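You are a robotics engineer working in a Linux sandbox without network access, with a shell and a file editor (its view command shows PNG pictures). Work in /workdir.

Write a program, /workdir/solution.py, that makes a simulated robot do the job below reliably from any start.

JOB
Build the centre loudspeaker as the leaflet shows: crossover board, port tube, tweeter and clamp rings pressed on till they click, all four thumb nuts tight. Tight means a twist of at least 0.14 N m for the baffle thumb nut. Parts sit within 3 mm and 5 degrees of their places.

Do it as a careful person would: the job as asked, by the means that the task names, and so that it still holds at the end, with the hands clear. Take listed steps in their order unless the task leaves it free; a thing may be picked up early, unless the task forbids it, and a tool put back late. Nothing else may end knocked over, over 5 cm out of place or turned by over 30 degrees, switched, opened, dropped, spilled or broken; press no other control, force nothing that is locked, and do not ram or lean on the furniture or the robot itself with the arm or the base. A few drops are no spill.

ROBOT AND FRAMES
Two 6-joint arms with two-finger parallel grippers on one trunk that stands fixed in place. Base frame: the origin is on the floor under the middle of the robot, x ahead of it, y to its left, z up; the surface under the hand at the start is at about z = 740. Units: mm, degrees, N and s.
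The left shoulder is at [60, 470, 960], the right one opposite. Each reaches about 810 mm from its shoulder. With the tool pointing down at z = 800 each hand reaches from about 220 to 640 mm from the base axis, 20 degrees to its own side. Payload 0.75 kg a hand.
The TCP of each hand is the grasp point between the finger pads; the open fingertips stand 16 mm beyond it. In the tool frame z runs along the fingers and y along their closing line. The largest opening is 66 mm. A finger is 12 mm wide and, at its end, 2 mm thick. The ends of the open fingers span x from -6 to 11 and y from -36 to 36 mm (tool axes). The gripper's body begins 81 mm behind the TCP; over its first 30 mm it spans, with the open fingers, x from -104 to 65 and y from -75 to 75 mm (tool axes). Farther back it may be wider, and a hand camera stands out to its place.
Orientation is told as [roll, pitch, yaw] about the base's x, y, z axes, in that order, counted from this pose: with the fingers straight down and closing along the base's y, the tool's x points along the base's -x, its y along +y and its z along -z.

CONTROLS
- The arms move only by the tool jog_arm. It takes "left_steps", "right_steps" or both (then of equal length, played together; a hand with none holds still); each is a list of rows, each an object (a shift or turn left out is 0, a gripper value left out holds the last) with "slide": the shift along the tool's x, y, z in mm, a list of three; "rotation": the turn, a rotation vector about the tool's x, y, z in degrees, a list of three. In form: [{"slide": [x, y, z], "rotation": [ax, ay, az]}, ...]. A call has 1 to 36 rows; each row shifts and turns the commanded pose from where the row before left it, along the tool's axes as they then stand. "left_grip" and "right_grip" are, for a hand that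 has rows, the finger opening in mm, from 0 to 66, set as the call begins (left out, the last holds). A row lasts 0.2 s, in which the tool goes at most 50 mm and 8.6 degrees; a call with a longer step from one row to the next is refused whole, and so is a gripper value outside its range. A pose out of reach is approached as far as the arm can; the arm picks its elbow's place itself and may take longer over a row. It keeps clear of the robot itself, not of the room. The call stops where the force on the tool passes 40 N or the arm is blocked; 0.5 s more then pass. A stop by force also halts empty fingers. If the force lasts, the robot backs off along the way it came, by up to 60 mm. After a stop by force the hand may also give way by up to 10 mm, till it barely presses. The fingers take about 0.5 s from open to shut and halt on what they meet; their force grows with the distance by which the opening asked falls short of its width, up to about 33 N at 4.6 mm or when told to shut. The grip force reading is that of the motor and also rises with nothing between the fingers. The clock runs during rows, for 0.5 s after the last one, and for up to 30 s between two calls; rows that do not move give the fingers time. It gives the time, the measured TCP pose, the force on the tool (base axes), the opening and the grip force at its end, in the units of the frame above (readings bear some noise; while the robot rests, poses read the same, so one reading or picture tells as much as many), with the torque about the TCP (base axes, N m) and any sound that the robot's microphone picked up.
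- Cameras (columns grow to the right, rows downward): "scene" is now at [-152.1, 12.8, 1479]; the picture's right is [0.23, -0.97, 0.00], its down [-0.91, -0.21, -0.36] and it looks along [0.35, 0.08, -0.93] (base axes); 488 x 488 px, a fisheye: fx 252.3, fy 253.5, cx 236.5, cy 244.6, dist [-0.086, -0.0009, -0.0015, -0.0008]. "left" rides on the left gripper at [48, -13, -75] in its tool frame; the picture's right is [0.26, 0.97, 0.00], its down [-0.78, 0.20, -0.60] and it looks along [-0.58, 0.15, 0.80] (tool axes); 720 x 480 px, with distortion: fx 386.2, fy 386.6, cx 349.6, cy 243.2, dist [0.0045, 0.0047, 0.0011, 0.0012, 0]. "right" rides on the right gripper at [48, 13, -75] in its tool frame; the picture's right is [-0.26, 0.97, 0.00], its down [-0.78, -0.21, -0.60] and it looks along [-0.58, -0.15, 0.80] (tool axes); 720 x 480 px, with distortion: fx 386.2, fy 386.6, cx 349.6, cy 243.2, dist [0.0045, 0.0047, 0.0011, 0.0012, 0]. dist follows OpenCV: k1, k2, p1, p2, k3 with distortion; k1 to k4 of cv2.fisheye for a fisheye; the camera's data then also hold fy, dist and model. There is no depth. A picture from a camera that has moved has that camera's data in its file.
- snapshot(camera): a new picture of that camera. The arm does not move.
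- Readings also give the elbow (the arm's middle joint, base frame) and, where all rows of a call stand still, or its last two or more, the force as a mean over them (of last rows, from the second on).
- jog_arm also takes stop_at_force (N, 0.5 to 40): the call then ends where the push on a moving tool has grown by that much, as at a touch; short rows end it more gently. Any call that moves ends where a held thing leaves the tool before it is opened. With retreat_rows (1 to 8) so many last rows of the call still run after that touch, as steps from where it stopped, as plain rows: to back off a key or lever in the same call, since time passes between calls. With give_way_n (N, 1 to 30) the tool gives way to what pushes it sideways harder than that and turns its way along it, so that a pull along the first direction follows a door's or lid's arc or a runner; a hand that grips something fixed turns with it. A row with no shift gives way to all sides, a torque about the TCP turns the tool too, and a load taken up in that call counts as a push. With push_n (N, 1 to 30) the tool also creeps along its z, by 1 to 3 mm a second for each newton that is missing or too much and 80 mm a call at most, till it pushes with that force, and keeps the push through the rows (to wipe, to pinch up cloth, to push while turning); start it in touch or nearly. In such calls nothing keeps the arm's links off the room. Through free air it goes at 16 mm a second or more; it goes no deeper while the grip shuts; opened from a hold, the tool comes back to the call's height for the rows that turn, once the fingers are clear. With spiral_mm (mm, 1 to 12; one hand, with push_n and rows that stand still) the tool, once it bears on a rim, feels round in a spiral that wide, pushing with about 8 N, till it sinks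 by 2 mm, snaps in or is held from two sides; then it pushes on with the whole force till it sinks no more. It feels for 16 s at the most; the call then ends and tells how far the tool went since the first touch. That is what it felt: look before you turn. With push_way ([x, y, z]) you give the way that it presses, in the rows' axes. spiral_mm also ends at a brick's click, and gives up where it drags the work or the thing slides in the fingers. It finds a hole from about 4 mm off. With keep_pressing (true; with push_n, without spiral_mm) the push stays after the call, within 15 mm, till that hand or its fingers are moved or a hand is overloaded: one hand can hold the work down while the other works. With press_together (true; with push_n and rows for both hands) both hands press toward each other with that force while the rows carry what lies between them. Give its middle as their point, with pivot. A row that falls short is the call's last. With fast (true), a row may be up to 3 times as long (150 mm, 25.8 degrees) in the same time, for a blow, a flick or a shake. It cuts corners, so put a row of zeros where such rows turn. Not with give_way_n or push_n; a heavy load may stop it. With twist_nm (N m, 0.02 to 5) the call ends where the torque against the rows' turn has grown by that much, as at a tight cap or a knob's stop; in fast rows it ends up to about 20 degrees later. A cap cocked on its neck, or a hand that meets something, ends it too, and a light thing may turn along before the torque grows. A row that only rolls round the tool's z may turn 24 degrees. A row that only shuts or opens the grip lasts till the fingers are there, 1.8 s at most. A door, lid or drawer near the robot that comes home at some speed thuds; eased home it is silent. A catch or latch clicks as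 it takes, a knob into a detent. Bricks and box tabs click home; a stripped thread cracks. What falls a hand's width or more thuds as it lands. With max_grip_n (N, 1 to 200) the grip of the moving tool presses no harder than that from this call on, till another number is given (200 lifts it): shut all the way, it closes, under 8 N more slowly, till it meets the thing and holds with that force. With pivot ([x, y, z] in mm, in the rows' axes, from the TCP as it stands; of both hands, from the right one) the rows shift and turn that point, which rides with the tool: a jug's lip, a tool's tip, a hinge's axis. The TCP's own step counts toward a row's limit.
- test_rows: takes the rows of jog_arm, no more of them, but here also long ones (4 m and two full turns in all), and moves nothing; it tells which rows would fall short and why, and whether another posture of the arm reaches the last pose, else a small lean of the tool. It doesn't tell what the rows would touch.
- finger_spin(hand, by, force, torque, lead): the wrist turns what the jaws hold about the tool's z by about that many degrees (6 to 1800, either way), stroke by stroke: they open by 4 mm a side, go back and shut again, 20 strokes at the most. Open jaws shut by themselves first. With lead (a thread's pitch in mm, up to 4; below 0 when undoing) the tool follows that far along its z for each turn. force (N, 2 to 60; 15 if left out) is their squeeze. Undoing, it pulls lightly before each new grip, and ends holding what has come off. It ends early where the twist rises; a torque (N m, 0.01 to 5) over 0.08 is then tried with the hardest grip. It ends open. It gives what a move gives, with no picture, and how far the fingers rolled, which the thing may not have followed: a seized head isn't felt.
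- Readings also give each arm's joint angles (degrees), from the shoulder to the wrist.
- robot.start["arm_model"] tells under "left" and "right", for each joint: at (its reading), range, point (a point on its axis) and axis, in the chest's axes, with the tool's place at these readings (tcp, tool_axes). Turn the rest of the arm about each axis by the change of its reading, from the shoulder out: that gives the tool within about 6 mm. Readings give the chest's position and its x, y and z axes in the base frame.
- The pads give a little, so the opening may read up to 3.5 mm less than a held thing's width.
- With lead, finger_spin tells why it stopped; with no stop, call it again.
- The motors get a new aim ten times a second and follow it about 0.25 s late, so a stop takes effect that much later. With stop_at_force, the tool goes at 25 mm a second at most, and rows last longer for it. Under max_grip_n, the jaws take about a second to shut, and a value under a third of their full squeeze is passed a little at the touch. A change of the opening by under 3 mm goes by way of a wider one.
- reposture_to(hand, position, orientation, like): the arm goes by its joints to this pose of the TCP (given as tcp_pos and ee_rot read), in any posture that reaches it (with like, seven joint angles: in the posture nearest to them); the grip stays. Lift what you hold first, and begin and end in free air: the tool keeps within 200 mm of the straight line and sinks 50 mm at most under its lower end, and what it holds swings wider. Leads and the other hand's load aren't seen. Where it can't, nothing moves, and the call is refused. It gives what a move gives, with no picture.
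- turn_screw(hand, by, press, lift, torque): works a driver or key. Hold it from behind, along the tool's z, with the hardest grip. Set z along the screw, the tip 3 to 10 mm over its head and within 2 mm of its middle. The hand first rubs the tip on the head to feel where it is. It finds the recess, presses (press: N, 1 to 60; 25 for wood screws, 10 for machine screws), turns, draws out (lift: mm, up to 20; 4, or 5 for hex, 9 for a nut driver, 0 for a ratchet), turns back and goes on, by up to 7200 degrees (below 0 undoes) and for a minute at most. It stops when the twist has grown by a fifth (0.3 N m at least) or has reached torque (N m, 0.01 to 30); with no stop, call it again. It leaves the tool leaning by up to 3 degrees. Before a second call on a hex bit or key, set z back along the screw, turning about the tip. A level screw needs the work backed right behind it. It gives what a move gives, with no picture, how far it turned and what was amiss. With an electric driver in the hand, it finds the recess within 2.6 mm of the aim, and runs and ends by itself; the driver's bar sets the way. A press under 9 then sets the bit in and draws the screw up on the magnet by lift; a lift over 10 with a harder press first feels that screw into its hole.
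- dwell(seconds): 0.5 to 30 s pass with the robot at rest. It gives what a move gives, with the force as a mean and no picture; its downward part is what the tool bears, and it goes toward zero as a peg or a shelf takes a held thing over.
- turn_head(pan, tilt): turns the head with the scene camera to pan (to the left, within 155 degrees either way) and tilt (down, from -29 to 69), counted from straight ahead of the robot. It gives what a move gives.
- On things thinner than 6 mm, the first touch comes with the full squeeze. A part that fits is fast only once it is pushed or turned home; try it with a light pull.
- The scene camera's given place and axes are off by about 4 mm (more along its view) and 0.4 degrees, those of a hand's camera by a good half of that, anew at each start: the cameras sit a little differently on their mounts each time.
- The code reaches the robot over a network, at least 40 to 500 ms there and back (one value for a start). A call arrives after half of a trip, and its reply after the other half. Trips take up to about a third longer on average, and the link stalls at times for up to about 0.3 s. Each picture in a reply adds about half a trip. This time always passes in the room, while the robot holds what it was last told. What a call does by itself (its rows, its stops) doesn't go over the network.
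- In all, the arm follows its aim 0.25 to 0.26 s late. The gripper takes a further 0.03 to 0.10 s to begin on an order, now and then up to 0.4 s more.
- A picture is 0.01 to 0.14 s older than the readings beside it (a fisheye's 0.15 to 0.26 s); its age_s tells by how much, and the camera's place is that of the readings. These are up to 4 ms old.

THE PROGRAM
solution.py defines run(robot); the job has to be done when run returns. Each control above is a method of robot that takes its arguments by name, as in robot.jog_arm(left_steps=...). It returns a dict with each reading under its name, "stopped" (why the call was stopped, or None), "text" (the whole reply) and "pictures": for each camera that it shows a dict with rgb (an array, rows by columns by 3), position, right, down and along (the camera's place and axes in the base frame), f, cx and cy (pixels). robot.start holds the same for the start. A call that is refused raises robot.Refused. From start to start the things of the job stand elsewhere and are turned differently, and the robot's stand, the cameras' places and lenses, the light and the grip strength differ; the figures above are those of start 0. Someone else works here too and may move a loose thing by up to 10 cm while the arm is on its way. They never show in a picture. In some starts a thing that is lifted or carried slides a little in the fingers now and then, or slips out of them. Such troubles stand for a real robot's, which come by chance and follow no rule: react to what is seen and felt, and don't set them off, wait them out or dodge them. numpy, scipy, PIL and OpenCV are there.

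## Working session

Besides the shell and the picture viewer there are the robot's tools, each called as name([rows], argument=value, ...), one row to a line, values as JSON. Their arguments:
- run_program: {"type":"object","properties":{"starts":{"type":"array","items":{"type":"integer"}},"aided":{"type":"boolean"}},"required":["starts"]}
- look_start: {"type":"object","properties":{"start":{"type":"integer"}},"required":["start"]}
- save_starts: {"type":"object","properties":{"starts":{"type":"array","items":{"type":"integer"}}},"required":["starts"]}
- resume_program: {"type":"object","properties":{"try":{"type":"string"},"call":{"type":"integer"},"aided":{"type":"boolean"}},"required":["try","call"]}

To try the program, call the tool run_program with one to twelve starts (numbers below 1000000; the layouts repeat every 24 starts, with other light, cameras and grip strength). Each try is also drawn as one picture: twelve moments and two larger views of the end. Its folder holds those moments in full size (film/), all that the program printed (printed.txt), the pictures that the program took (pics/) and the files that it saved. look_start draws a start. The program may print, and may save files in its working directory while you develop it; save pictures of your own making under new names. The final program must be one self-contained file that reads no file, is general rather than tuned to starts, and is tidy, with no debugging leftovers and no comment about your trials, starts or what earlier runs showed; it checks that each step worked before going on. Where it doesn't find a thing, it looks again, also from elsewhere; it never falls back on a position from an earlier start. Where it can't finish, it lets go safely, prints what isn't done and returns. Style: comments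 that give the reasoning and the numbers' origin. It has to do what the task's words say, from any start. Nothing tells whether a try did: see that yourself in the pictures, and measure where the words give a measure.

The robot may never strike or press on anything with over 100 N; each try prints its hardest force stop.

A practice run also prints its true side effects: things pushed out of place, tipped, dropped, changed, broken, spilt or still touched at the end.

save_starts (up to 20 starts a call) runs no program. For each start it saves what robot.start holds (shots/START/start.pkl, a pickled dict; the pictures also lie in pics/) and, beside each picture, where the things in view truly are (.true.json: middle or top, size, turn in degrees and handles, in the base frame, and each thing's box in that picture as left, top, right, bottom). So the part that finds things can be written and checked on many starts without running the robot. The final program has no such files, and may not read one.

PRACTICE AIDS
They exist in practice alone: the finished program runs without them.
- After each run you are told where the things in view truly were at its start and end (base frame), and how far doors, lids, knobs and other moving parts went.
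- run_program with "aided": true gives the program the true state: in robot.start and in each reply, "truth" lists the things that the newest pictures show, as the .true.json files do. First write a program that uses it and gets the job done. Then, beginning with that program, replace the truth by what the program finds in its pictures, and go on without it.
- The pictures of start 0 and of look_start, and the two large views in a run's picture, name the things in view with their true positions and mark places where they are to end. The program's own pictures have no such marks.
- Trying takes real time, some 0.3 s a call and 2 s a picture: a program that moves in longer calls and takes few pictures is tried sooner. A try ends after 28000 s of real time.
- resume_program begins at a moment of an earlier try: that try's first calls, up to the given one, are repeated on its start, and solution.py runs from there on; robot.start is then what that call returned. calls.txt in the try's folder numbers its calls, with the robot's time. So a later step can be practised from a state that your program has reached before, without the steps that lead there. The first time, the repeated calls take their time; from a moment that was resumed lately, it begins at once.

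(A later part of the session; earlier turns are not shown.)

```bash
cd /workdir && ls && wc -l src/* && cat src/f_parts*
```

```text
at.sh
bak
base0.py
build.py
ck.py
crop.py
dev.py
e1.py
e10.py
e11.py
e2.py
e3.py
e4.py
e5.py
e6.py
e7.py
e8.py
e9.py
ed.py
endm.py
exp1.py
exp2.py
exp3.py
exp4.py
exp5.py
exp6.py
exp7.py
exp8.py
exp9.py
expF.py
expG.py
expH.py
expT.py
harness.py
inm.py
kinsim.py
last.sh
lg.sh
lint.py
montage.py
mv.py
pics
pr.py
raw.py
replay.py
runs
s2.sh
shots
show.py
showlog.py
solution.py
src
start0
sum.sh
t1.py
t10.py
t11.py
t12.py
t13.py
t14.py
t15.py
t16.py
t16b.py
t17.py
t18.py
t19.py
t2.py
t20.py
t21.py
t22.py
t23.py
t23b.py
t24.py
t25.py
t26.py
t27.py
t28.py
t29.py
t3.py
t30.py
t31.py
t32.py
t33.py
t34.py
t35.py
t36.py
t37.py
t38.py
t39.py
t4.py
t40.py
t41.py
t42.py
t43.py
t44.py
t45.py
t46.py
t47.py
t48.py
t49.py
t5.py
t50.py
t51.py
t52.py
t53.py
t54.py
t55.py
t56.py
t57.py
t58.py
t59.py
t6.py
t60.py
t61.py
t62.py
t63.py
t64.py
t65.py
t66.py
t67.py
t68.py
t69.py
t7.py
t70.py
t71.py
t72.py
t73.py
t74.py
t75.py
t76.py
t77.py
t78.py
t79.py
t8.py
t80.py
t81.py
t82.py
t83.py
t84.py
t85.py
t86.py
t87.py
t88.py
t89.py
t9.py
tmp
tol.py
tr.py
   151 src/a_geometry.py
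   181 src/b_shapes.py
    75 src/c_kinematics.py
   300 src/d_view.py
    63 src/e_gripper.py
   245 src/f_parts.py
    86 src/g_calibration.py
   283 src/h_world.py
   310 src/i_arm.py
    93 src/j_grasps.py
   291 src/k_bench.py
   335 src/l_handling.py
   249 src/m_cabinet.py
   399 src/n_job.py
    37 src/o_steps.py
    13 src/z_run.py
  3111 total
# ----------------------------------------------------------------------------
# The things of the job, each with its origin in the middle of its underside.
# The sizes are measured from calibrated hand-camera pictures of the parts.
# ----------------------------------------------------------------------------

TABLE = 740.0
RIM = 74.9  # the height of the cabinet's walls
FLOOR = 9.5  # and that of its floor
STUDS = grid((-134.2, 134.2), (-44.1, 44.1))
STUD_TOP = 96.0
FRONT = RIM + 9.0  # the height of the baffle's face
# The baffle's openings along its middle: x and radius.
PORT_HOLE, TWEETER_HOLE = (-104.1, 13.15), (14.0, 16.15)
WOOFER_HOLES = (-46.0, 23.6), (74.0, 23.6)
TRAY_FLOOR, TRAY_RIM = 6.0, 10.0
# The driver tray's nests (x, y, radius), and the panel tray's bars (xs, ys).
NESTS = (85, 78, 22), (85, -10, 22), (85, -88, 16.5), (-5, -88, 19.5)
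BARS = ((-130, -124), (20, 130)), ((124, 130), (20, 130)), ((24, 42), (-100, -30))
BAR_TOP = 18.0


def cabinet_shape():
    """The open cabinet; its x points away from the terminals."""
    shape = Shape(4.0)
    shape.rectangle((-145, 145), (-54.9, 54.9), RIM, step=8)
    shape.rectangle((-136.4, 136.4), (-46.25, 46.25), RIM, step=6)
    shape.box((-145, 145), (-55, 55), (0, FLOOR))
    shape.box((-157, -145), (-18, 18), (24, 36))  # terminals
    for sign in (-1, 1):
        shape.box((-145, 145), (sign * 46.25, sign * 54.9), (0, RIM))
        shape.box((sign * 136.4, sign * 145), (-54.9, 54.9), (0, RIM))
        for x in (-83.1, -67.0):  # rails
            shape.box((x - 3.1, x + 3.1), (sign * 42, sign * 46.25), (10, 71), DARK)
        for x in (5, 55):  # posts
            shape.circle((x, sign * 20, 14.4), 4.5, PALE)
    for x in (-58.5, -11.5, 71.5, 118.5):  # ribs
        shape.box((x - 2.2, x + 2.2), (-46.25, 46.25), (10, 13.9), DARK)
    for stud in STUDS:
        shape.cone(stud, (RIM + 6, STUD_TOP - 1.5), 2.9, ANY)
        shape.circle((*stud, STUD_TOP), 2.1, facing=1)
        signs = np.r_[np.sign(stud), 1]
        inner, outer = signs * (125.3, 35.25, RIM), signs * (136.4, 46.25, 0)
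        shape.box(*zip(inner, outer))  # corner block
        shape.line(inner, (outer[0], inner[1], RIM), -signs * EY)
        shape.line(inner, (inner[0], outer[1], RIM), -signs * EX)
    return shape


def rim_shape():
    """The cabinet as the head sees it: a bright rim round shaded walls."""
    shape = Shape(8.0)
    shape.rectangle((-136, 136), (-46, 46), RIM, DARK)
    shape.rectangle((-145, 145), (-55, 55), RIM, LIGHT)
    shape.rectangle((-145, 145), (-55, 55), 0, DARK)
    shape.box((-145, 145), (-55, 55), (0, RIM - 1))
    return shape


def tray_shape(x, y, nests=(), bars=()):
    """A tray of these half sizes; its first box is its floor."""
    shape = Shape(8.0)
    for *centre, radius in nests:
        shape.cone(centre, (TRAY_FLOOR, 13), radius)
    shape.box((-x, x), (-y, y), (0, TRAY_RIM), GREY)
    shape.boxes[0][1, 2] = TRAY_FLOOR  # the outline is the rim's, but the tray is hollow
    for bar in bars:
        shape.box(*bar, (TRAY_FLOOR, BAR_TOP))
    for sign in (-1, 1):
        shape.box((sign * (x - 3), sign * x), (-y, y), (0, TRAY_RIM))
        shape.box((-x, x), (sign * (y - 3), sign * y), (0, TRAY_RIM))
    return shape


def edge_shape():
    """The bench's front edge, against the darker floor."""
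    shape = Shape(10.0)
    shape.line((0, -300, 0), (0, 300, 0), -EX, LIGHT)
    return shape


def leaflet_shape():
    """The leaflet on its stand, leaning back along x from its bottom edge."""
    shape = Shape(10.0)
    corners = [(0, -210, 3), (0, 210, 3), (120, 210, 262), (120, -210, 262)]
    for n, outward in enumerate((-EZ, EY, EZ, -EY)):
        shape.line(corners[n], corners[(n + 1) % 4], outward, PALE)
    for part in np.arange(10) / 10:
        shape.box((120 * part + 13, 190), (-209, 209), (0, 262 * part + 26))
    return shape


def baffle_shape(top):
    """A plate with the baffle's holes: the baffle, or the cabinet under it."""
    shape = Shape(2.0)
    shape.box((-145, 145), (-55, 55), (0, top), DARK, 6)
    for x, radius in (PORT_HOLE, TWEETER_HOLE, *WOOFER_HOLES):
        shape.circle((x, 0, top), radius)
    for stud in STUDS:
        if top == FRONT:
            shape.cone(stud, (FRONT + 1, STUD_TOP - 1.5), 2.9, ANY)
            shape.circle((*stud, STUD_TOP), 2.1, facing=1)
        else:
            shape.circle((*stud, top), 3.5)
    return shape


def board_shape():
    shape = Shape(2.0)
    shape.box((-31.1, 31.1), (-26.1, 26.1), (0, 1.4), GREEN, 3)
    for hole in ((25, 20), (25, -20), (-25, -20)):
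        shape.circle((*hole, 1.4), 2.4, np.negative(GREEN))
    shape.cone((-4, -4), (1.4, 22), 13.5)  # coil
    shape.circle((-4, -4, 22), 14.05, PALE)
    shape.box((19.2, 27), (-11, 11), (1.4, 8.7))  # resistor
    shape.rectangle((19.2, 27), (-11, 11), 8.7, PALE)
    shape.box((-16, 8), (15, 24), (1.4, 10.5))  # capacitor
    return shape


def brace_shape():
    """A frame round a window, with its corners cut off."""
    shape = Shape(2.5)
    shape.rectangle((-4, 4), (-42, 42), 64)
    for sign in (-1, 1):
        post, bar = sign * 26.4, 32 + sign * 16.5
        shape.box((-4, 4), (post, sign * 45.5), (3.5, 60.5))
        shape.box((-4, 4), (-42, 42), (bar, 32 + sign * 32))
        for x in (-4, 4):
            shape.line((x, sign * 45.5, 8), (x, sign * 45.5, 60.5),
                       (np.sign(x), sign, 0), corner=True)
            shape.line((x, post, 15.5), (x, post, 48.5), -sign * EY)
            shape.line((x, -post, bar), (x, post, bar), -sign * EZ)
    return shape


def pad_shape():
    shape = Shape(3.0)
    shape.box((-19.8, 19.8), (-43.9, 43.9), (0.5, 21.6), ANY, 8)
    shape.rectangle((-19.8, 19.8), (-43.9, 43.9), 21.6)
    return shape


def round_shape(drums, circles=(), hole=None):
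    """A turned part: drums (heights, radii, colour), circles (z, radius, colour)."""
    shape = Shape(min(2.0, np.max(drums[-1][1]) / 8))
    for drum in drums:
        shape.drum(*drum)
    # The end of a drum that the next one covers is never part of the silhouette.
    beyond = shape.samples[:, :3] + shape.samples[:, 6:9] * (-0.3, -0.3, 0.1)
    shape.samples = shape.samples[shape.distance(beyond) > 0]
    for z, radius, colour in circles:
        shape.circle((0, 0, z), radius, colour)
    shape.hole = hole
    return shape


class Kind:
    """A sort of part: how it looks, how it is taken and where it belongs.

    paint    bounds on brightness, green over red and blue over red, each as a
             multiple of the bench's wood, that hold at the points of face
    flange   the paint of its widest drum, if its face may be turned away
    grip     where the fingertips close on it, and width its thickness there
    seats    its places in the cabinet's frame
    entry    how far above its seat it first meets the rim that guides it
    crown    the radius at which its top is pressed, if it is a part that clicks
    period   the turn about z after which it looks the same; 0 if it is round
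    tips     the turns about y by which it can lie tipped over
    """

    def __init__(self, name, shape, grip, width, seats, entry, crown=None, period=0,
                 body=None, paint=((0, 9),) * 3, face=None, flange=None, flat_sided=False,
                 tips=()):
        self.name, self.shape, self.body = name, shape, body or shape
        self.grip, self.width = np.array(grip, float), width
        self.seats, self.entry, self.crown = [shift(*seat) for seat in seats], entry, crown
        self.period, self.flat_sided, self.tips = period, flat_sided, tips
        self.top = self.body.bounds[1][2]
        self.size = np.ptp(self.body.bounds, axis=0).max()
        self.paint, self.flange = paint, flange
        self.face = np.array([grip] if face is None else face, float)

    def marks(self, pose):
        """Some points of it that show when it lies in a pose, and their paint."""
        if self.flange and tilt_of(pose) > 25:
            return apply(pose, around(self.width / 2 - 3, self.top - 7)), self.flange
        return apply(pose, self.face), self.paint


def round_kind(name, drums, circles, hole=None, **rest):
    return Kind(name, round_shape(drums, circles, hole), body=round_shape(drums, (), hole),
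                width=2 * drums[-1][1], **rest)


def around(radius, z, step=60):
    return [apply(rz(angle), (radius, 0, z)) for angle in range(0, 360, step)]


BLACK = (0, 0.65), (0, 1.3), (1.15, 9)
CABINET = cabinet_shape()
CLOSED_CABINET = baffle_shape(FRONT)
BOARD = Kind("crossover board", board_shape(), grip=(-4, -4, 12.5), width=27.5,
             seats=[(30, 0, 14.4)], entry=4.5, crown=9, period=360,
             paint=((0.3, 1.1), (1.27, 9), (0, 9)),
             face=[(-26, -8, 1), (-26, 18, 1), (15, 19, 1), (15, -20, 1), (-12, -23, 1)])
BRACE = Kind("window brace", brace_shape(), grip=(0, 0, 52), width=8,
             seats=[(-75, 0, FLOOR)], entry=65, period=180, flat_sided=True, tips=(10, -10),
             paint=((0.3, 1.2), (0, 1), (0, 0.97)), face=grid([0], span(-38, 38, 16), [60]))
PAD = Kind("felt pad", pad_shape(), grip=(0, 0, 11), width=40,
           seats=[(-35, 0, FLOOR), (95, 0, FLOOR)], entry=65, period=180, flat_sided=True,
           paint=((0.5, 1.15), (1.07, 1.26), (1.3, 9)),
           face=grid((-11, 11), (-32, 0, 32), [22]))
# The baffle is taken by the web between two openings, near its middle.
BAFFLE = Kind("baffle", baffle_shape(9.0), grip=(-12.25, 0, -3), width=22.5,
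              seats=[(0, 0, RIM)], entry=STUD_TOP - RIM, period=360, flat_sided=True)
NUT = round_kind(
    "thumb nut", [((0, 4.7), 7.0, ANY), ((4.7, 13.5), 10.0, ANY)],
    [(0, 3.8, DULL), (14, 3.8, DULL), (14, 9.5, ANY)], grip=(0, 0, 3.5),
    seats=[(*stud, FRONT) for stud in STUDS[[0, 3, 1, 2]]], entry=STUD_TOP - FRONT,
    tips=(53, 90, 180))
TWEETER = round_kind(
    "tweeter", [((1, 14), 15.3, DARK), ((14, 24.7), 19.3, ANY)],
    [(24.9, 14.0, ANY), (21, 9.4, DARK)], hole=((20, 25), (9.4, 14)), grip=(0, 0, 13),
    seats=[(TWEETER_HOLE[0], 0, FRONT - 16)], entry=16, crown=16.5,
    paint=BLACK, face=around(4, 22), flange=BLACK, tips=(72, 180))
TUBE = round_kind(
    "port tube", [((1.5, 46), 12.5, DARK), ((46, 54), 17.0, DARK)],
    [(54, 11.0, DARK)], grip=(0, 0, 42),
    seats=[(PORT_HOLE[0], 0, FRONT - 45)], entry=45, crown=14,
    paint=BLACK, face=around(10, 50), tips=(85, 180))
WOOFER = round_kind(
    "woofer", [((0.3, 14), 17.9, ANY), ((14, 27), (14.7, 22.5), DARK),
               ((27, 34), 22.5, DARK), ((34, 42), 27.0, ANY)],
    [(0.3, 17.6, ANY), (14, 17.9, ANY), (42, 23.45, DARK), (39.7, 19.5, YELLOW),
     (34.7, 6.9, np.negative(YELLOW))], hole=((34, 42), (14, 23.45)), grip=(0, 0, 32),
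    seats=[(x, 0, FRONT - 34) for x, _ in WOOFER_HOLES], entry=34,
    paint=((0.5, 9), (0.88, 9), (0, 0.8)), face=around(13, 37), flange=BLACK,
    tips=(75, 180))
RING = round_kind(
    "clamp ring", [((0, 12), 29.7, ANY)], [(12, 23.75, DARK)], hole=((-1, 12), (27.6, 23.75)), grip=(0, 0, 3),
    seats=[(x, 0, FRONT) for x, _ in WOOFER_HOLES], entry=8, crown=26.7,
    paint=((0.9, 9), (0, 9), (1.15, 9)), face=around(26.5, 12), tips=(90, 180))
KINDS = BOARD, BRACE, PAD, BAFFLE, NUT, TWEETER, TUBE, WOOFER, RING  # the leaflet's order
```

```bash
cd /workdir && cat src/h_world* && cat src/k_bench*
```

```text
# ----------------------------------------------------------------------------
# What is known to be on the bench, and finding the parts in pictures.
# ----------------------------------------------------------------------------

CELL = 56.0  # the bench is searched in squares of this size


class Trouble(Exception):
    """Something went wrong that another try may put right."""


class Stuck(Exception):
    """The job cannot go on."""


class Askew(Trouble):
    """A part is in the fingers, but not as it should be."""


class Lost(Trouble):
    """A part is not where it was believed to be."""

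    def __init__(self, part, how):
        super().__init__(f"the {part.name} {how}")
        self.part = part


class Thing:
    def __init__(self, name, shape, pose):
        self.name = name
        self.shape = shape
        self.pose = pose
        self.seat = None  # its pose in the cabinet's frame, once it is fitted

    @property
    def middle(self):
        return apply(self.pose, np.mean(self.shape.bounds, 0))

    def distance(self, points, within=40.0):
        """The least distance of the points from the thing, up to a limit."""
        local = apply(inv(self.pose), points)
        low, high = self.shape.bounds
        local = local[((local > low - within) & (local < high + within)).all(1)]
        return min(self.shape.distance(local).min(), within) if len(local) else within

    def outside(self, points):
        """How far points lie outside the box round the thing, seen from above."""
        frame = levelled(self.pose)
        corners = apply(inv(frame) @ self.pose, grid(*zip(*self.shape.bounds)))
        local = apply(inv(frame), points)
        return np.maximum(corners.min(0) - local, local - corners.max(0))[..., :2].max(-1)


class Part(Thing):
    def __init__(self, kind, pose):
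        super().__init__(kind.name, kind.body, pose)
        self.kind = kind
        self.origin = pose  # where it was last taken from
        self.missed = False  # whether the fingers have once failed to get it
        self.turns = 0.0  # of a nut: how far it has been spun down its stud
        self.twists = []  # and what was felt in tightening it

    def distance(self, points, within=40.0):
        """As for any thing, less a berth round a tall part that could topple."""
        berth = max(self.kind.top - 30, 0) / 4 * (self.seat is None)
        return super().distance(points, within + berth) - berth

    @property
    def upright(self):
        return tilt_of(self.pose) < 25


class World:
    def __init__(self):
        self.things = []
        self.trays = []
        self.cabinet = None
        self.tried = []  # the tool poses used in the present step
        self.edge = None  # a pose on the bench's front edge, x pointing inward

    def parts(self, kind=None):
        return [thing for thing in self.things
                if isinstance(thing, Part) and kind in (None, thing.kind)]

    def loose(self, kind=None):
        return [part for part in self.parts(kind) if part.seat is None]

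    def fitted(self, kind=None):
        return [part for part in self.parts(kind) if part.seat is not None]

    def clearance(self, points, but=(), within=40.0):
        """The least distance of the points from the table and the things."""
        return min([points[:, 2].min() - TABLE, within]
                   + [thing.distance(points, within) for thing in self.things
                      if thing not in but])

    def from_kerbs(self, points):
        """How far points are from the trays' rims, nests and bars."""
        return np.min([tray.shape.distance(apply(inv(tray.pose), points.reshape(-1, 3)), 1)
                       for tray in self.trays], axis=0).reshape(points.shape[:-1])

    @contextlib.contextmanager
    def supposing(self, more=(), less=()):
        """Plan for a while as if some things were there and others were not."""
        self.things = [thing for thing in self.things if thing not in less] + list(more)
        try:
            yield
        finally:
            self.things = [thing for thing in self.things if thing not in more] + list(less)

    def cover(self, *but):
        """The things that may hide another one, as View takes them."""
        return [(thing.shape, thing.pose) for thing in self.things
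                if thing not in but and thing not in self.trays]

    def ground(self, places):
        """The points on which parts would rest at some places."""
        points = np.c_[np.asarray(places)[:, :2], np.full(len(places), TABLE)]
        for tray in self.trays:
            points[tray.outside(points) < 0, 2] += TRAY_FLOOR
        points[self.cabinet.outside(points) < -4, 2] += FRONT if self.fitted(BAFFLE) else FLOOR
        return points

    def inboard(self, points):
        """How far points lie from the bench's front edge."""
        return apply(inv(self.edge), points)[..., 0]

    def cells(self, centre=(520, -20), radius=640):
        """The squares round a place, by default all that a hand can reach."""
        steps = np.arange(-(radius // CELL), radius // CELL + 1) * CELL
        cells = self.ground(centre[:2] + grid(steps, steps))
        return cells[(norm(cells[:, :2] - centre[:2]) <= radius)
                     & (self.inboard(cells) > -CELL / 2) & (distances(cells).min(0) < 810)]

    def guesses(self, kind, views, cells, tips, by_colour):
        """Likely poses of a kind of part in some cells, the likeliest first."""
        stances = [rz(yaw) @ lying(kind, tip) for tip in tips
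                   for yaw in range(0, kind.period or (360 if tip % 180 else 1),
                                    30 if tip else 10)]
        spots = grid(*[span(-CELL / 2, CELL / 2, 3)] * 2)
        cover, found = self.cover(), []
        corners = (cells[:, None] + grid(*[(-CELL * 0.8, 0, CELL * 0.8)] * 2, [kind.top]))
        details = np.array([view.detail(corners.reshape(-1, 3), cover).reshape(-1, 9)
                            for view in views])
        for cell, detail in zip(cells, (details.mean(2) * (details > 0).mean(2) ** 2).T):
            places = self.ground(cell[:2] + spots)
            steps = np.c_[places - cell, np.zeros((len(spots), 3))]
            looks = 2 * (self.inboard(places) < 0)
            for view in (views[n] for n in np.argsort(-detail)[:6] if detail[n]):
                # Each place is judged in the two best pictures that show it.
                open_to_view = (looks < 2) & view.shows(places + EZ * kind.top * 0.7, cover)
                looks += open_to_view
                for stance in stances * bool(open_to_view.any()):
                    pose, some = shift(*cell) @ stance, steps[open_to_view]
                    if by_colour:
                        marks, paint = kind.marks(pose)
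                        some = some[view.painted(marks + some[:, None, :3], paint).mean(1) > 0.55]
                    if len(some):
                        scores = view.rank(kind.shape, pose, some, blur=1.3, most=90,
                                           full=0.025)
                        found.append((scores.max(), moved(pose, some[scores.argmax()])))
        poses = []
        for _, pose in sorted(found, key=lambda guess: -guess[0]):
            if all(norm(pose[:3, 3] - other[:3, 3]) > 12
                   or abs(tilt_of(pose) - tilt_of(other)) > 10 for other in poses):
                core = apply(pose, kind.face * (0.7, 0.7, 0.5))
                if all(part.distance(core) > 0 for part in self.parts()):
                    poses.append(pose)
            if len(poses) == 8 * (len(kind.seats) + len(tips)):
                break
        return poses

    def sightings(self, kind, views, cells, tips=(0,), by_colour=True):
        """Fits of what may be parts of a kind, the best first."""
        return sorted((fit_in_all(views, kind.shape, pose, leeway(kind, pose, 2.5),
                                  self.cover())
                       for pose in self.guesses(kind, views, cells, tips, by_colour)),
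                      key=lambda fit: -fit.share)

    def settled(self, kind, views, fit):
        """A fit, or a much better one in which the part lies aslant on a rim."""
        aslant = fit_in_all(views, kind.shape, fit.pose, leeway(kind, fit.pose, 3, 4, 7),
                            self.cover())
        return aslant if aslant.good(max(fit.share + 0.12, 0.72)) else fit

    def brass_spots(self, views, cells):
        """The middles of patches of brass, about a nut's size, in some cells."""
        spots = []
        for view in views:
            mask = np.uint8(brassy(tints(view.rgb) / view.wood) & view.free)
            *_, boxes, centres = cv2.connectedComponentsWithStats(
                cv2.morphologyEx(mask, cv2.MORPH_OPEN, np.ones((3, 3))))
            for box, centre in zip(boxes[1:], centres[1:]):
                spot = view.on_level(centre, TABLE + FRONT + 7)
                for _ in range(2):
                    spot = view.on_level(centre, self.ground(spot)[0, 2] + 7)
                size = box[2:4] / view.focal * apply(inv(view.camera), spot[0])[2]
                if (size.min() > 12 and size.max() < 45 and norm(cells - spot).min() < 2 * CELL
                        and all(norm(spot[0] - other) > 8 for other in spots)):
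                    spots.append(spot[0])
        return spots

    def nuts_at(self, views, spot):
        """For each way a nut can lie, how well it covers the brass at a spot, and its pose.

        A nut has too few edges to tell it from a shadow or a plug by them.
        """
        foot, cover = shift(*self.ground([spot])[0]), self.cover(*self.parts(NUT))
        details = [view.detail(spot + around(9, 0), cover).min() for view in views]
        patches = [BrassPatch(views[n], spot) for n in np.argsort(details)[-3:]
                   if details[n] > 0.6 * max(details)]
        if not any(patch.brass.any() for patch in patches):
            return [(0.0, foot)]

        def in_all(stance):
            overlaps, poses = zip(*(patch.cover_with(foot @ stance) for patch in patches))
            return np.mean(overlaps), np.average(poses, axis=0, weights=np.add(overlaps, 1e-6))

        return [max((in_all(rz(yaw) @ lying(NUT, tip))
                     for yaw in range(0, 360 if tip % 180 else 1, 10)),
                    key=lambda found: found[0]) for tip in (0, *NUT.tips)]


def brassy(tints):
    """Brass has less blue than wood and more green than orange; glare pales it."""
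    green, blue = tints[..., 1], tints[..., 2]
    return (blue < 0.82 + 1.8 * np.maximum(green - 1, 0)) & (green > 0.77) & (green < 1.35)


class BrassPatch:
    """The brass that a picture shows at a spot, on a sheet that faces the camera."""

    def __init__(self, view, spot):
        self.eye, self.ray = view.camera[:3, 3], view.camera[:3, 3] - spot
        across = span(-24, 24, 0.8)
        self.points = spot + grid(across, across) @ rot(swing(EZ, self.ray))[:3, :2].T
        sheet = np.uint8(brassy(view.tints_at(self.points))).reshape(len(across), -1)
        middle = [outline for outline in cv2.findContours(
            sheet, cv2.RETR_EXTERNAL, cv2.CHAIN_APPROX_NONE)[0]
            if cv2.pointPolygonTest(outline, [len(across) / 2] * 2, True) > -4]
        self.brass = cv2.drawContours(0 * sheet, middle, -1, 1, cv2.FILLED).ravel() > 0

    def cover_with(self, pose):
        """Slide a nut onto the brass; returns their overlap and the nut's pose."""
        for _ in range(2):
            covered = NUT.body.hides(apply(inv(pose), 2 * self.points - self.eye),
                                     apply(inv(pose), self.eye), 0)
            if not (covered.any() and self.brass.any()):
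                return 0.0, pose
            step = self.points[self.brass].mean(0) - self.points[covered].mean(0)
            pose = shift(*step - self.ray * step[2] / self.ray[2]) @ pose
        return (covered & self.brass).sum() / (covered | self.brass).sum(), pose


def lying(kind, tip):
    """The pose of a part that is tipped by an angle and rests on the origin."""
    middle = apply(ry(tip), EZ * kind.top / 2)
    lowest = apply(ry(tip), kind.body.samples[:, :3])[:, 2].min() if tip else 0
    return shift(-middle[0], 0, -lowest) @ ry(tip)


def leeway(kind, pose, aside, height=0.7, tilt=0.2):
    """How far a part may be from a pose; a round one's own turn is no matter."""
    turns = kind.period or 20 < tilt_of(pose) < 160
    return aside, aside, height, tilt, tilt, 2 * aside if turns else 0.01


def placed(places, points):
    """Points of a thing for many of its places (x, y, yaw) at once."""
    points = np.asarray(points, float)
    flat = (places[:, :1] + 1j * places[:, 1:2] + np.exp(1j * np.radians(places[:, 2:]))
            * (points[:, 0] + 1j * points[:, 1]))
    return np.stack([flat.real, flat.imag, np.full(flat.shape, TABLE)], -1)


def place_of(pose):
    return np.array([*pose[:2, 3], heading(pose[:, 0])])


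def pose_of(place):
    return flat_pose(*place[:2], TABLE, place[2])


# ----------------------------------------------------------------------------
# Getting to know the bench: the large things, the arms' errors, the parts.
# ----------------------------------------------------------------------------

VANTAGES = 14  # tried by each hand at most, to get eight good pictures of the cabinet


class Bench:
    def __init__(self, robot):
        self.robot = robot
        self.world = World()
        self.calibration = Calibration({
            side: inv(read_pose(side, robot.start))
            @ View(robot.start["pictures"][side]).given for side in SIDES})
        self.arms = [Arm(robot, side, self.calibration, self.world) for side in SIDES]
        self.cabinet = None
        self.station = None  # the place where the cabinet is worked on
        self.head_error = np.eye(4)  # takes what the head sees to where the hands see it
        self.views = []  # pictures that still show the loose parts as they lie
        self.dice = np.random.default_rng(1)  # so that no two searches are alike
        self.busy = None  # the arm that is not parked

    def use(self, arm):
        """Make room for an arm."""
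        if self.busy not in (None, arm):
            self.busy.park()
        self.busy = arm
        return arm

    def head_view(self, pan=0, tilt=48):
        self.use(None)
        self.robot.turn_head(pan=pan, tilt=tilt)
        self.robot.dwell(seconds=0.5)
        return View(self.robot.snapshot(camera="scene")["pictures"]["scene"])

    def find_large_things(self):
        for arm in self.arms:
            arm.find_fingers([View(self.robot.start["pictures"][arm.side])])
            arm.park()
        wanted = {
            "cabinet": (rim_shape(), (300, 700), (-300, 400), (-90, 85)),
            "driver tray": (tray_shape(135, 125, NESTS), (350, 650), (-550, 0),
                            (-25, 25)),
            "panel tray": (tray_shape(150, 140, bars=BARS), (350, 650), (150, 650), (-25, 25)),
            "leaflet": (leaflet_shape(), (550, 900), (-250, 400), (-25, 25)),
            "front edge": (edge_shape(), (170, 390), (0, 0), (-5, 5))}
        found = {}
        for pan, tilt in ((0, 48), (15, 40), (-15, 56)):
            view = self.head_view(pan, tilt)
            for name in wanted.keys() - found.keys():
                shape, *region = wanted[name]
                fit = view.scan(shape, TABLE, *region)
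                if fit.good(0.45):
                    found[name] = Thing(name, shape, fit.pose)
            if len(found) == len(wanted):
                break
        else:
            raise Trouble(f"not to be seen: {', '.join(wanted.keys() - found.keys())}")
        self.world.edge = found.pop("front edge").pose
        self.world.things = [found[name] for name in wanted if name in found]
        self.world.trays = [found["driver tray"], found["panel tray"]]
        x, y = found["panel tray"].pose[:2, 3]
        self.world.things.append(Part(BAFFLE, view.scan(
            BAFFLE.shape, TABLE + BAR_TOP, (x - 60, x + 60), (y - 120, y + 120),
            (-25, 25)).pose))
        self.cabinet = self.world.cabinet = found["cabinet"]
        self.cabinet.shape = CABINET

    def cabinet_vantages(self, arm):
        """Poses that show much of the cabinet, high enough for any error."""
        even = grid((-70, 0, 70), span(-140, 140, 35), (-10, 15, 40), (230, 300))
        # The farther hand reaches few of these, so others make up the number.
        others = self.dice.uniform((-100, -160, -15, 220), (100, 160, 45, 330), (5000, 4))
        poses = []
        for n, (x, yaw, tilt, distance) in enumerate(np.vstack([even, others])):
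            if n >= len(even) and len(poses) >= VANTAGES:
                break
            pose = arm.facing(apply(self.cabinet.pose, (x, 0, 40)), yaw, tilt,
                              distance, (350, 180))
            eye = apply(inv(self.cabinet.pose) @ pose, arm.mount[:3, 3])
            if (arm.reaches(pose, -15) and abs(eye[1]) < 0.6 * eye[2]
                    and arm.points(pose)[:, 2].min() > CRUISE
                    and self.world.clearance(arm.points(pose), within=50) >= 50):
                poses.append(pose)
        return poses

    def calibrate(self):
        """Look at the cabinet from the poses that tell most about each arm."""
        self.find_large_things()
        seen_by_head = self.cabinet.pose
        landmark, self.views = None, []
        for arm in self.arms:
            self.use(arm)
            poses, views = self.cabinet_vantages(arm), []

            def news(pose):
                """What a picture from a pose would tell, less the way there."""
                joints = inverse(arm.side, pose)
                doubt = self.calibration.spread(arm.side, joints,
                                                self.cabinet.pose[:3, 3])
                return (np.linalg.slogdet(doubt + covariance(3 * SIGHTING_SPREAD))[1]
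                        * bool(views) - np.abs(joints - arm.joints).max() / 300)

            for _ in range(min(VANTAGES, len(poses))):
                arm.travel(poses.pop(int(np.argmax([news(pose) for pose in poses]))))
                view = arm.look()
                doubt = self.calibration.spread(arm.side, arm.joints,
                                                self.cabinet.pose[:3, 3])
                # The head cannot tell the cabinet's two ends apart.
                turns, own = ((0, 180), 8) if landmark is None else ((0,), 2)
                doubt += covariance((own, own, 2, 0.5, 0.5, 1))
                fits = sorted((view.locate(CABINET, self.cabinet.pose @ rz(turn),
                                           doubt, tries=6) for turn in turns),
                              key=lambda fit: -fit.share)
                if not fits[0].good(0.62, 120) or any(
                        fit.share > fits[0].share - 0.08 for fit in fits[1:]):
                    continue
                if landmark is None:
                    if fits[0].pose[:3, 0] @ seen_by_head[:3, 0] < 0:
                        seen_by_head = seen_by_head @ rz(180)
                    landmark = self.calibration.new_landmark(seen_by_head)
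                self.calibration.add(landmark, view, fits[0])
                self.cabinet.pose = self.calibration.landmarks[landmark]
                views.append(view)
                if len(views) == 8:
                    break
            if len(views) < 4:
                raise Trouble(f"the {arm.side} hand does not make out the cabinet")
            arm.find_fingers(views)
            arm.sample.wood = wood_in(views)
            for view in views:
                view.wood = arm.sample.wood
            self.views += views
        for view in self.views:
            view.camera = self.calibration.camera(view.side, view.joints)
        # What the head saw is off by as much as it was for the cabinet.
        self.head_error = shift(*(self.cabinet.pose - seen_by_head)[:3, 3])
        self.world.edge = self.head_error @ self.world.edge
        for thing in self.world.things:
            if thing is not self.cabinet:
                thing.pose = self.head_error @ thing.pose

    def survey(self, points, targets, ranges, need, most):
        """Pictures that together show points in as much detail as is needed.

        The hands face some of the targets from one of the ranges, no lower
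        than clears all that may stand on the bench, and take most pictures at
        the most. Straight from above, heights do not show and brass glares.
        """
        options = []
        for arm, target, distance, yaw, tilt in itertools.product(
                self.arms, targets, ranges, span(-150, 150, 50), (-20, 0, 20, 42)):
            pose = arm.facing(target, yaw + self.dice.uniform(-20, 20),
                              tilt + self.dice.uniform(-8, 8), distance)
            height = (pose @ arm.mount)[2, 3] - target[2]
            if height < 0.95 * distance and arm.reaches(pose, -10):
                hand = arm.points(pose)
                if (hand[:, 2].min() > TABLE + min(distance / 3, 120)
                        and self.world.clearance(hand) > 25):
                    options.append((arm, pose, arm.preview(pose).detail(
                        points, self.world.cover())))
        lack, chosen = np.full(len(points), need), []
        while options and len(chosen) < most:
            # No one picture counts for more than half of what a point needs.
            gains = [np.minimum(np.minimum(detail, need / 2), lack) for *_, detail in options]
            best = np.argmax([gain.sum() * (1.3 if option[0] is self.busy else 1)
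                              for gain, option in zip(gains, options)])
            if gains[best].mean() < 0.008 * need:
                break
            lack -= gains[best]
            chosen.append(options.pop(best)[:2])
        views = []
        while chosen:
            arm, pose = chosen.pop(int(np.argmin([
                np.abs(inverse(arm.side, pose) - arm.joints).max() + 999 * (arm is not self.busy)
                for arm, pose in chosen])))
            self.use(arm).travel(pose, grip=OPEN)
            views.append(arm.look())
        return views

    def look_closely(self, point, size, most=2):
        """Some pictures from near by of a thing of that size."""
        points = point + grid(*[(-size / 2, 0, size / 2)] * 2, [0])
        return self.survey(points, [point], np.add((150, 185, 230), size / 2), 3.0 * most, most)

    def sight(self, kind, cells, tips=(0,), by_colour=True):
        """Add the missing parts of a kind that are seen in some cells."""
        checked = []
        for fit in self.world.sightings(kind, self.views, cells, tips, by_colour):
            if len(self.world.parts(kind)) == len(kind.seats) or not fit.good(0.4):
                break
            middle = Part(kind, fit.pose).middle
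            if (any(norm(middle - other) < 20 for other in checked)
                    or any(part.distance(middle[None]) < 2 for part in self.world.parts())):
                continue
            checked.append(middle)
            # Other things reach shares of about 0.65 from afar.
            if fit.share < 0.78 or any(tips):
                self.views += self.look_closely(middle, kind.size)
                close = self.world.sightings(kind, self.views, self.world.ground([middle]),
                                             {0, *tips}, by_colour)
                print('  close', kind.name, middle.round(), '%.2f' % fit.share, [(round(c.share, 2), round(tilt_of(c.pose))) for c in close[:3]], N())  #DBG
                fit = max((self.world.settled(kind, self.views, each) for each in close[:3]),
                          key=lambda each: each.share, default=Fit(fit.pose))
                print('  settled %.2f' % fit.share, round(tilt_of(fit.pose)), Part(kind, fit.pose).middle.round(1))  #DBG
                if not fit.good(0.62):
                    continue
            self.world.things.append(Part(kind, fit.pose))

    def sight_nuts(self, cells):
        """Add the missing nuts that are seen in some cells."""
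        def likeness(found):
            overlap, pose = found
            return overlap + 0.5 * fit_in_all(self.views, NUT.shape, pose, leeway(NUT, pose, 1),
                                              self.world.cover(), 2).share

        spots = [(max(overlap for overlap, _ in self.world.nuts_at(self.views, spot)), spot)
                 for spot in self.world.brass_spots(self.views, cells)]
        for overlap, spot in sorted(spots, key=lambda found: -found[0]):
            if NUT not in self.missing() or overlap < 0.62:
                break
            if all(part.distance(spot[None]) > 3 for part in self.world.parts()):
                self.views += self.look_closely(spot, NUT.size)
                print('  close nut', spot.round(), '%.2f' % overlap, ['%.2f+%.2f' % (f[0], 2 * (likeness(f) - f[0])) for f in self.world.nuts_at(self.views, spot)], N())  #DBG
                best = max(self.world.nuts_at(self.views, spot), key=likeness)
                # From near by, a nut's likeness is over 1.2 and a brass plug's 1.05.
                if likeness(best) > 1.12:
                    self.world.things.append(Part(NUT, best[1]))

    def find_parts(self):
        """Look all over the bench until every loose part is found."""
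        cells = self.world.cells()
        # Without their colour, the bays inside the cabinet would pass for pads.
        outside = cells[self.cabinet.outside(cells) > 0]
        baffle, = self.world.parts(BAFFLE)
        for attempt in range(4):
            if attempt % 2:  # the older pictures would outvote a part moved meanwhile
                self.views = []
            self.views += self.survey(cells + 10 * EZ, cells[attempt::5], [330], 1.7, 14)
            for tray in self.world.trays:
                fit = fit_in_all(self.views, tray.shape, tray.pose,
                                 (5, 5, 0.1, 0.01, 0.01, 1), self.world.cover())
                tray.pose = fit.pose if fit.good(0.4) else tray.pose
            baffle.pose = max((fit_in_all(self.views, baffle.shape, baffle.pose @ rz(turn),
                                          (10, 8, 0.5, 0.1, 0.1, 2)) for turn in (0, 180)),
                              key=lambda fit: fit.share).pose
            self.sight_missing(cells if attempt < 2 else outside, by_colour=attempt < 2)
            if not self.missing():
                return

    def sight_missing(self, cells, by_colour=True):
        for tipped in (False, True):
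            # The grey pads stand out least, so all that could pass for one comes first.
            for kind in sorted(self.missing(), key=lambda kind: kind is PAD):
                if kind is not NUT and (kind.tips or not tipped):
                    self.sight(kind, cells, kind.tips if tipped else (0,), by_colour)
        if NUT in self.missing():
            self.sight_nuts(cells)

    def find_again(self, part):
        """Forget where a part was, and look for it ever farther round there."""
        self.world.things.remove(part)
        count = len(self.world.parts(part.kind))
        self.views = []
        for radius in (130, 260):
            cells = self.world.cells(part.middle, radius)
            self.views += self.survey(cells + 10 * EZ, cells[::len(cells) // 15 + 1],
                                      [280], 2.0, 7)
            self.sight_missing(cells)
            if len(self.world.parts(part.kind)) > count:
                return
        self.find_parts()

    def recheck(self, parts):
        """See that some loose parts still lie where they were last seen."""
        middles = np.array([part.middle for part in parts])
        tops = np.array([part.middle + EZ * (part.kind.top / 2 + 6) for part in parts])
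        views = self.survey(tops, middles, [290], 2.0, 5) if parts else []
        for part in parts:
            cover = self.world.cover(part)
            if any(view.detail(part.middle[None], cover)[0] > 0.7 for view in views):
                fit = fit_in_all(views, part.kind.shape, part.pose,
                                 leeway(part.kind, part.pose, 2), cover)
                print('  recheck', part.name, '%.2f' % fit.share, fit.count)  #DBG
                if not fit.good(0.45, 10):
                    raise Lost(part, "has been moved")

    def missing(self):
        return [kind for kind in KINDS if len(self.world.parts(kind)) < len(kind.seats)]
```

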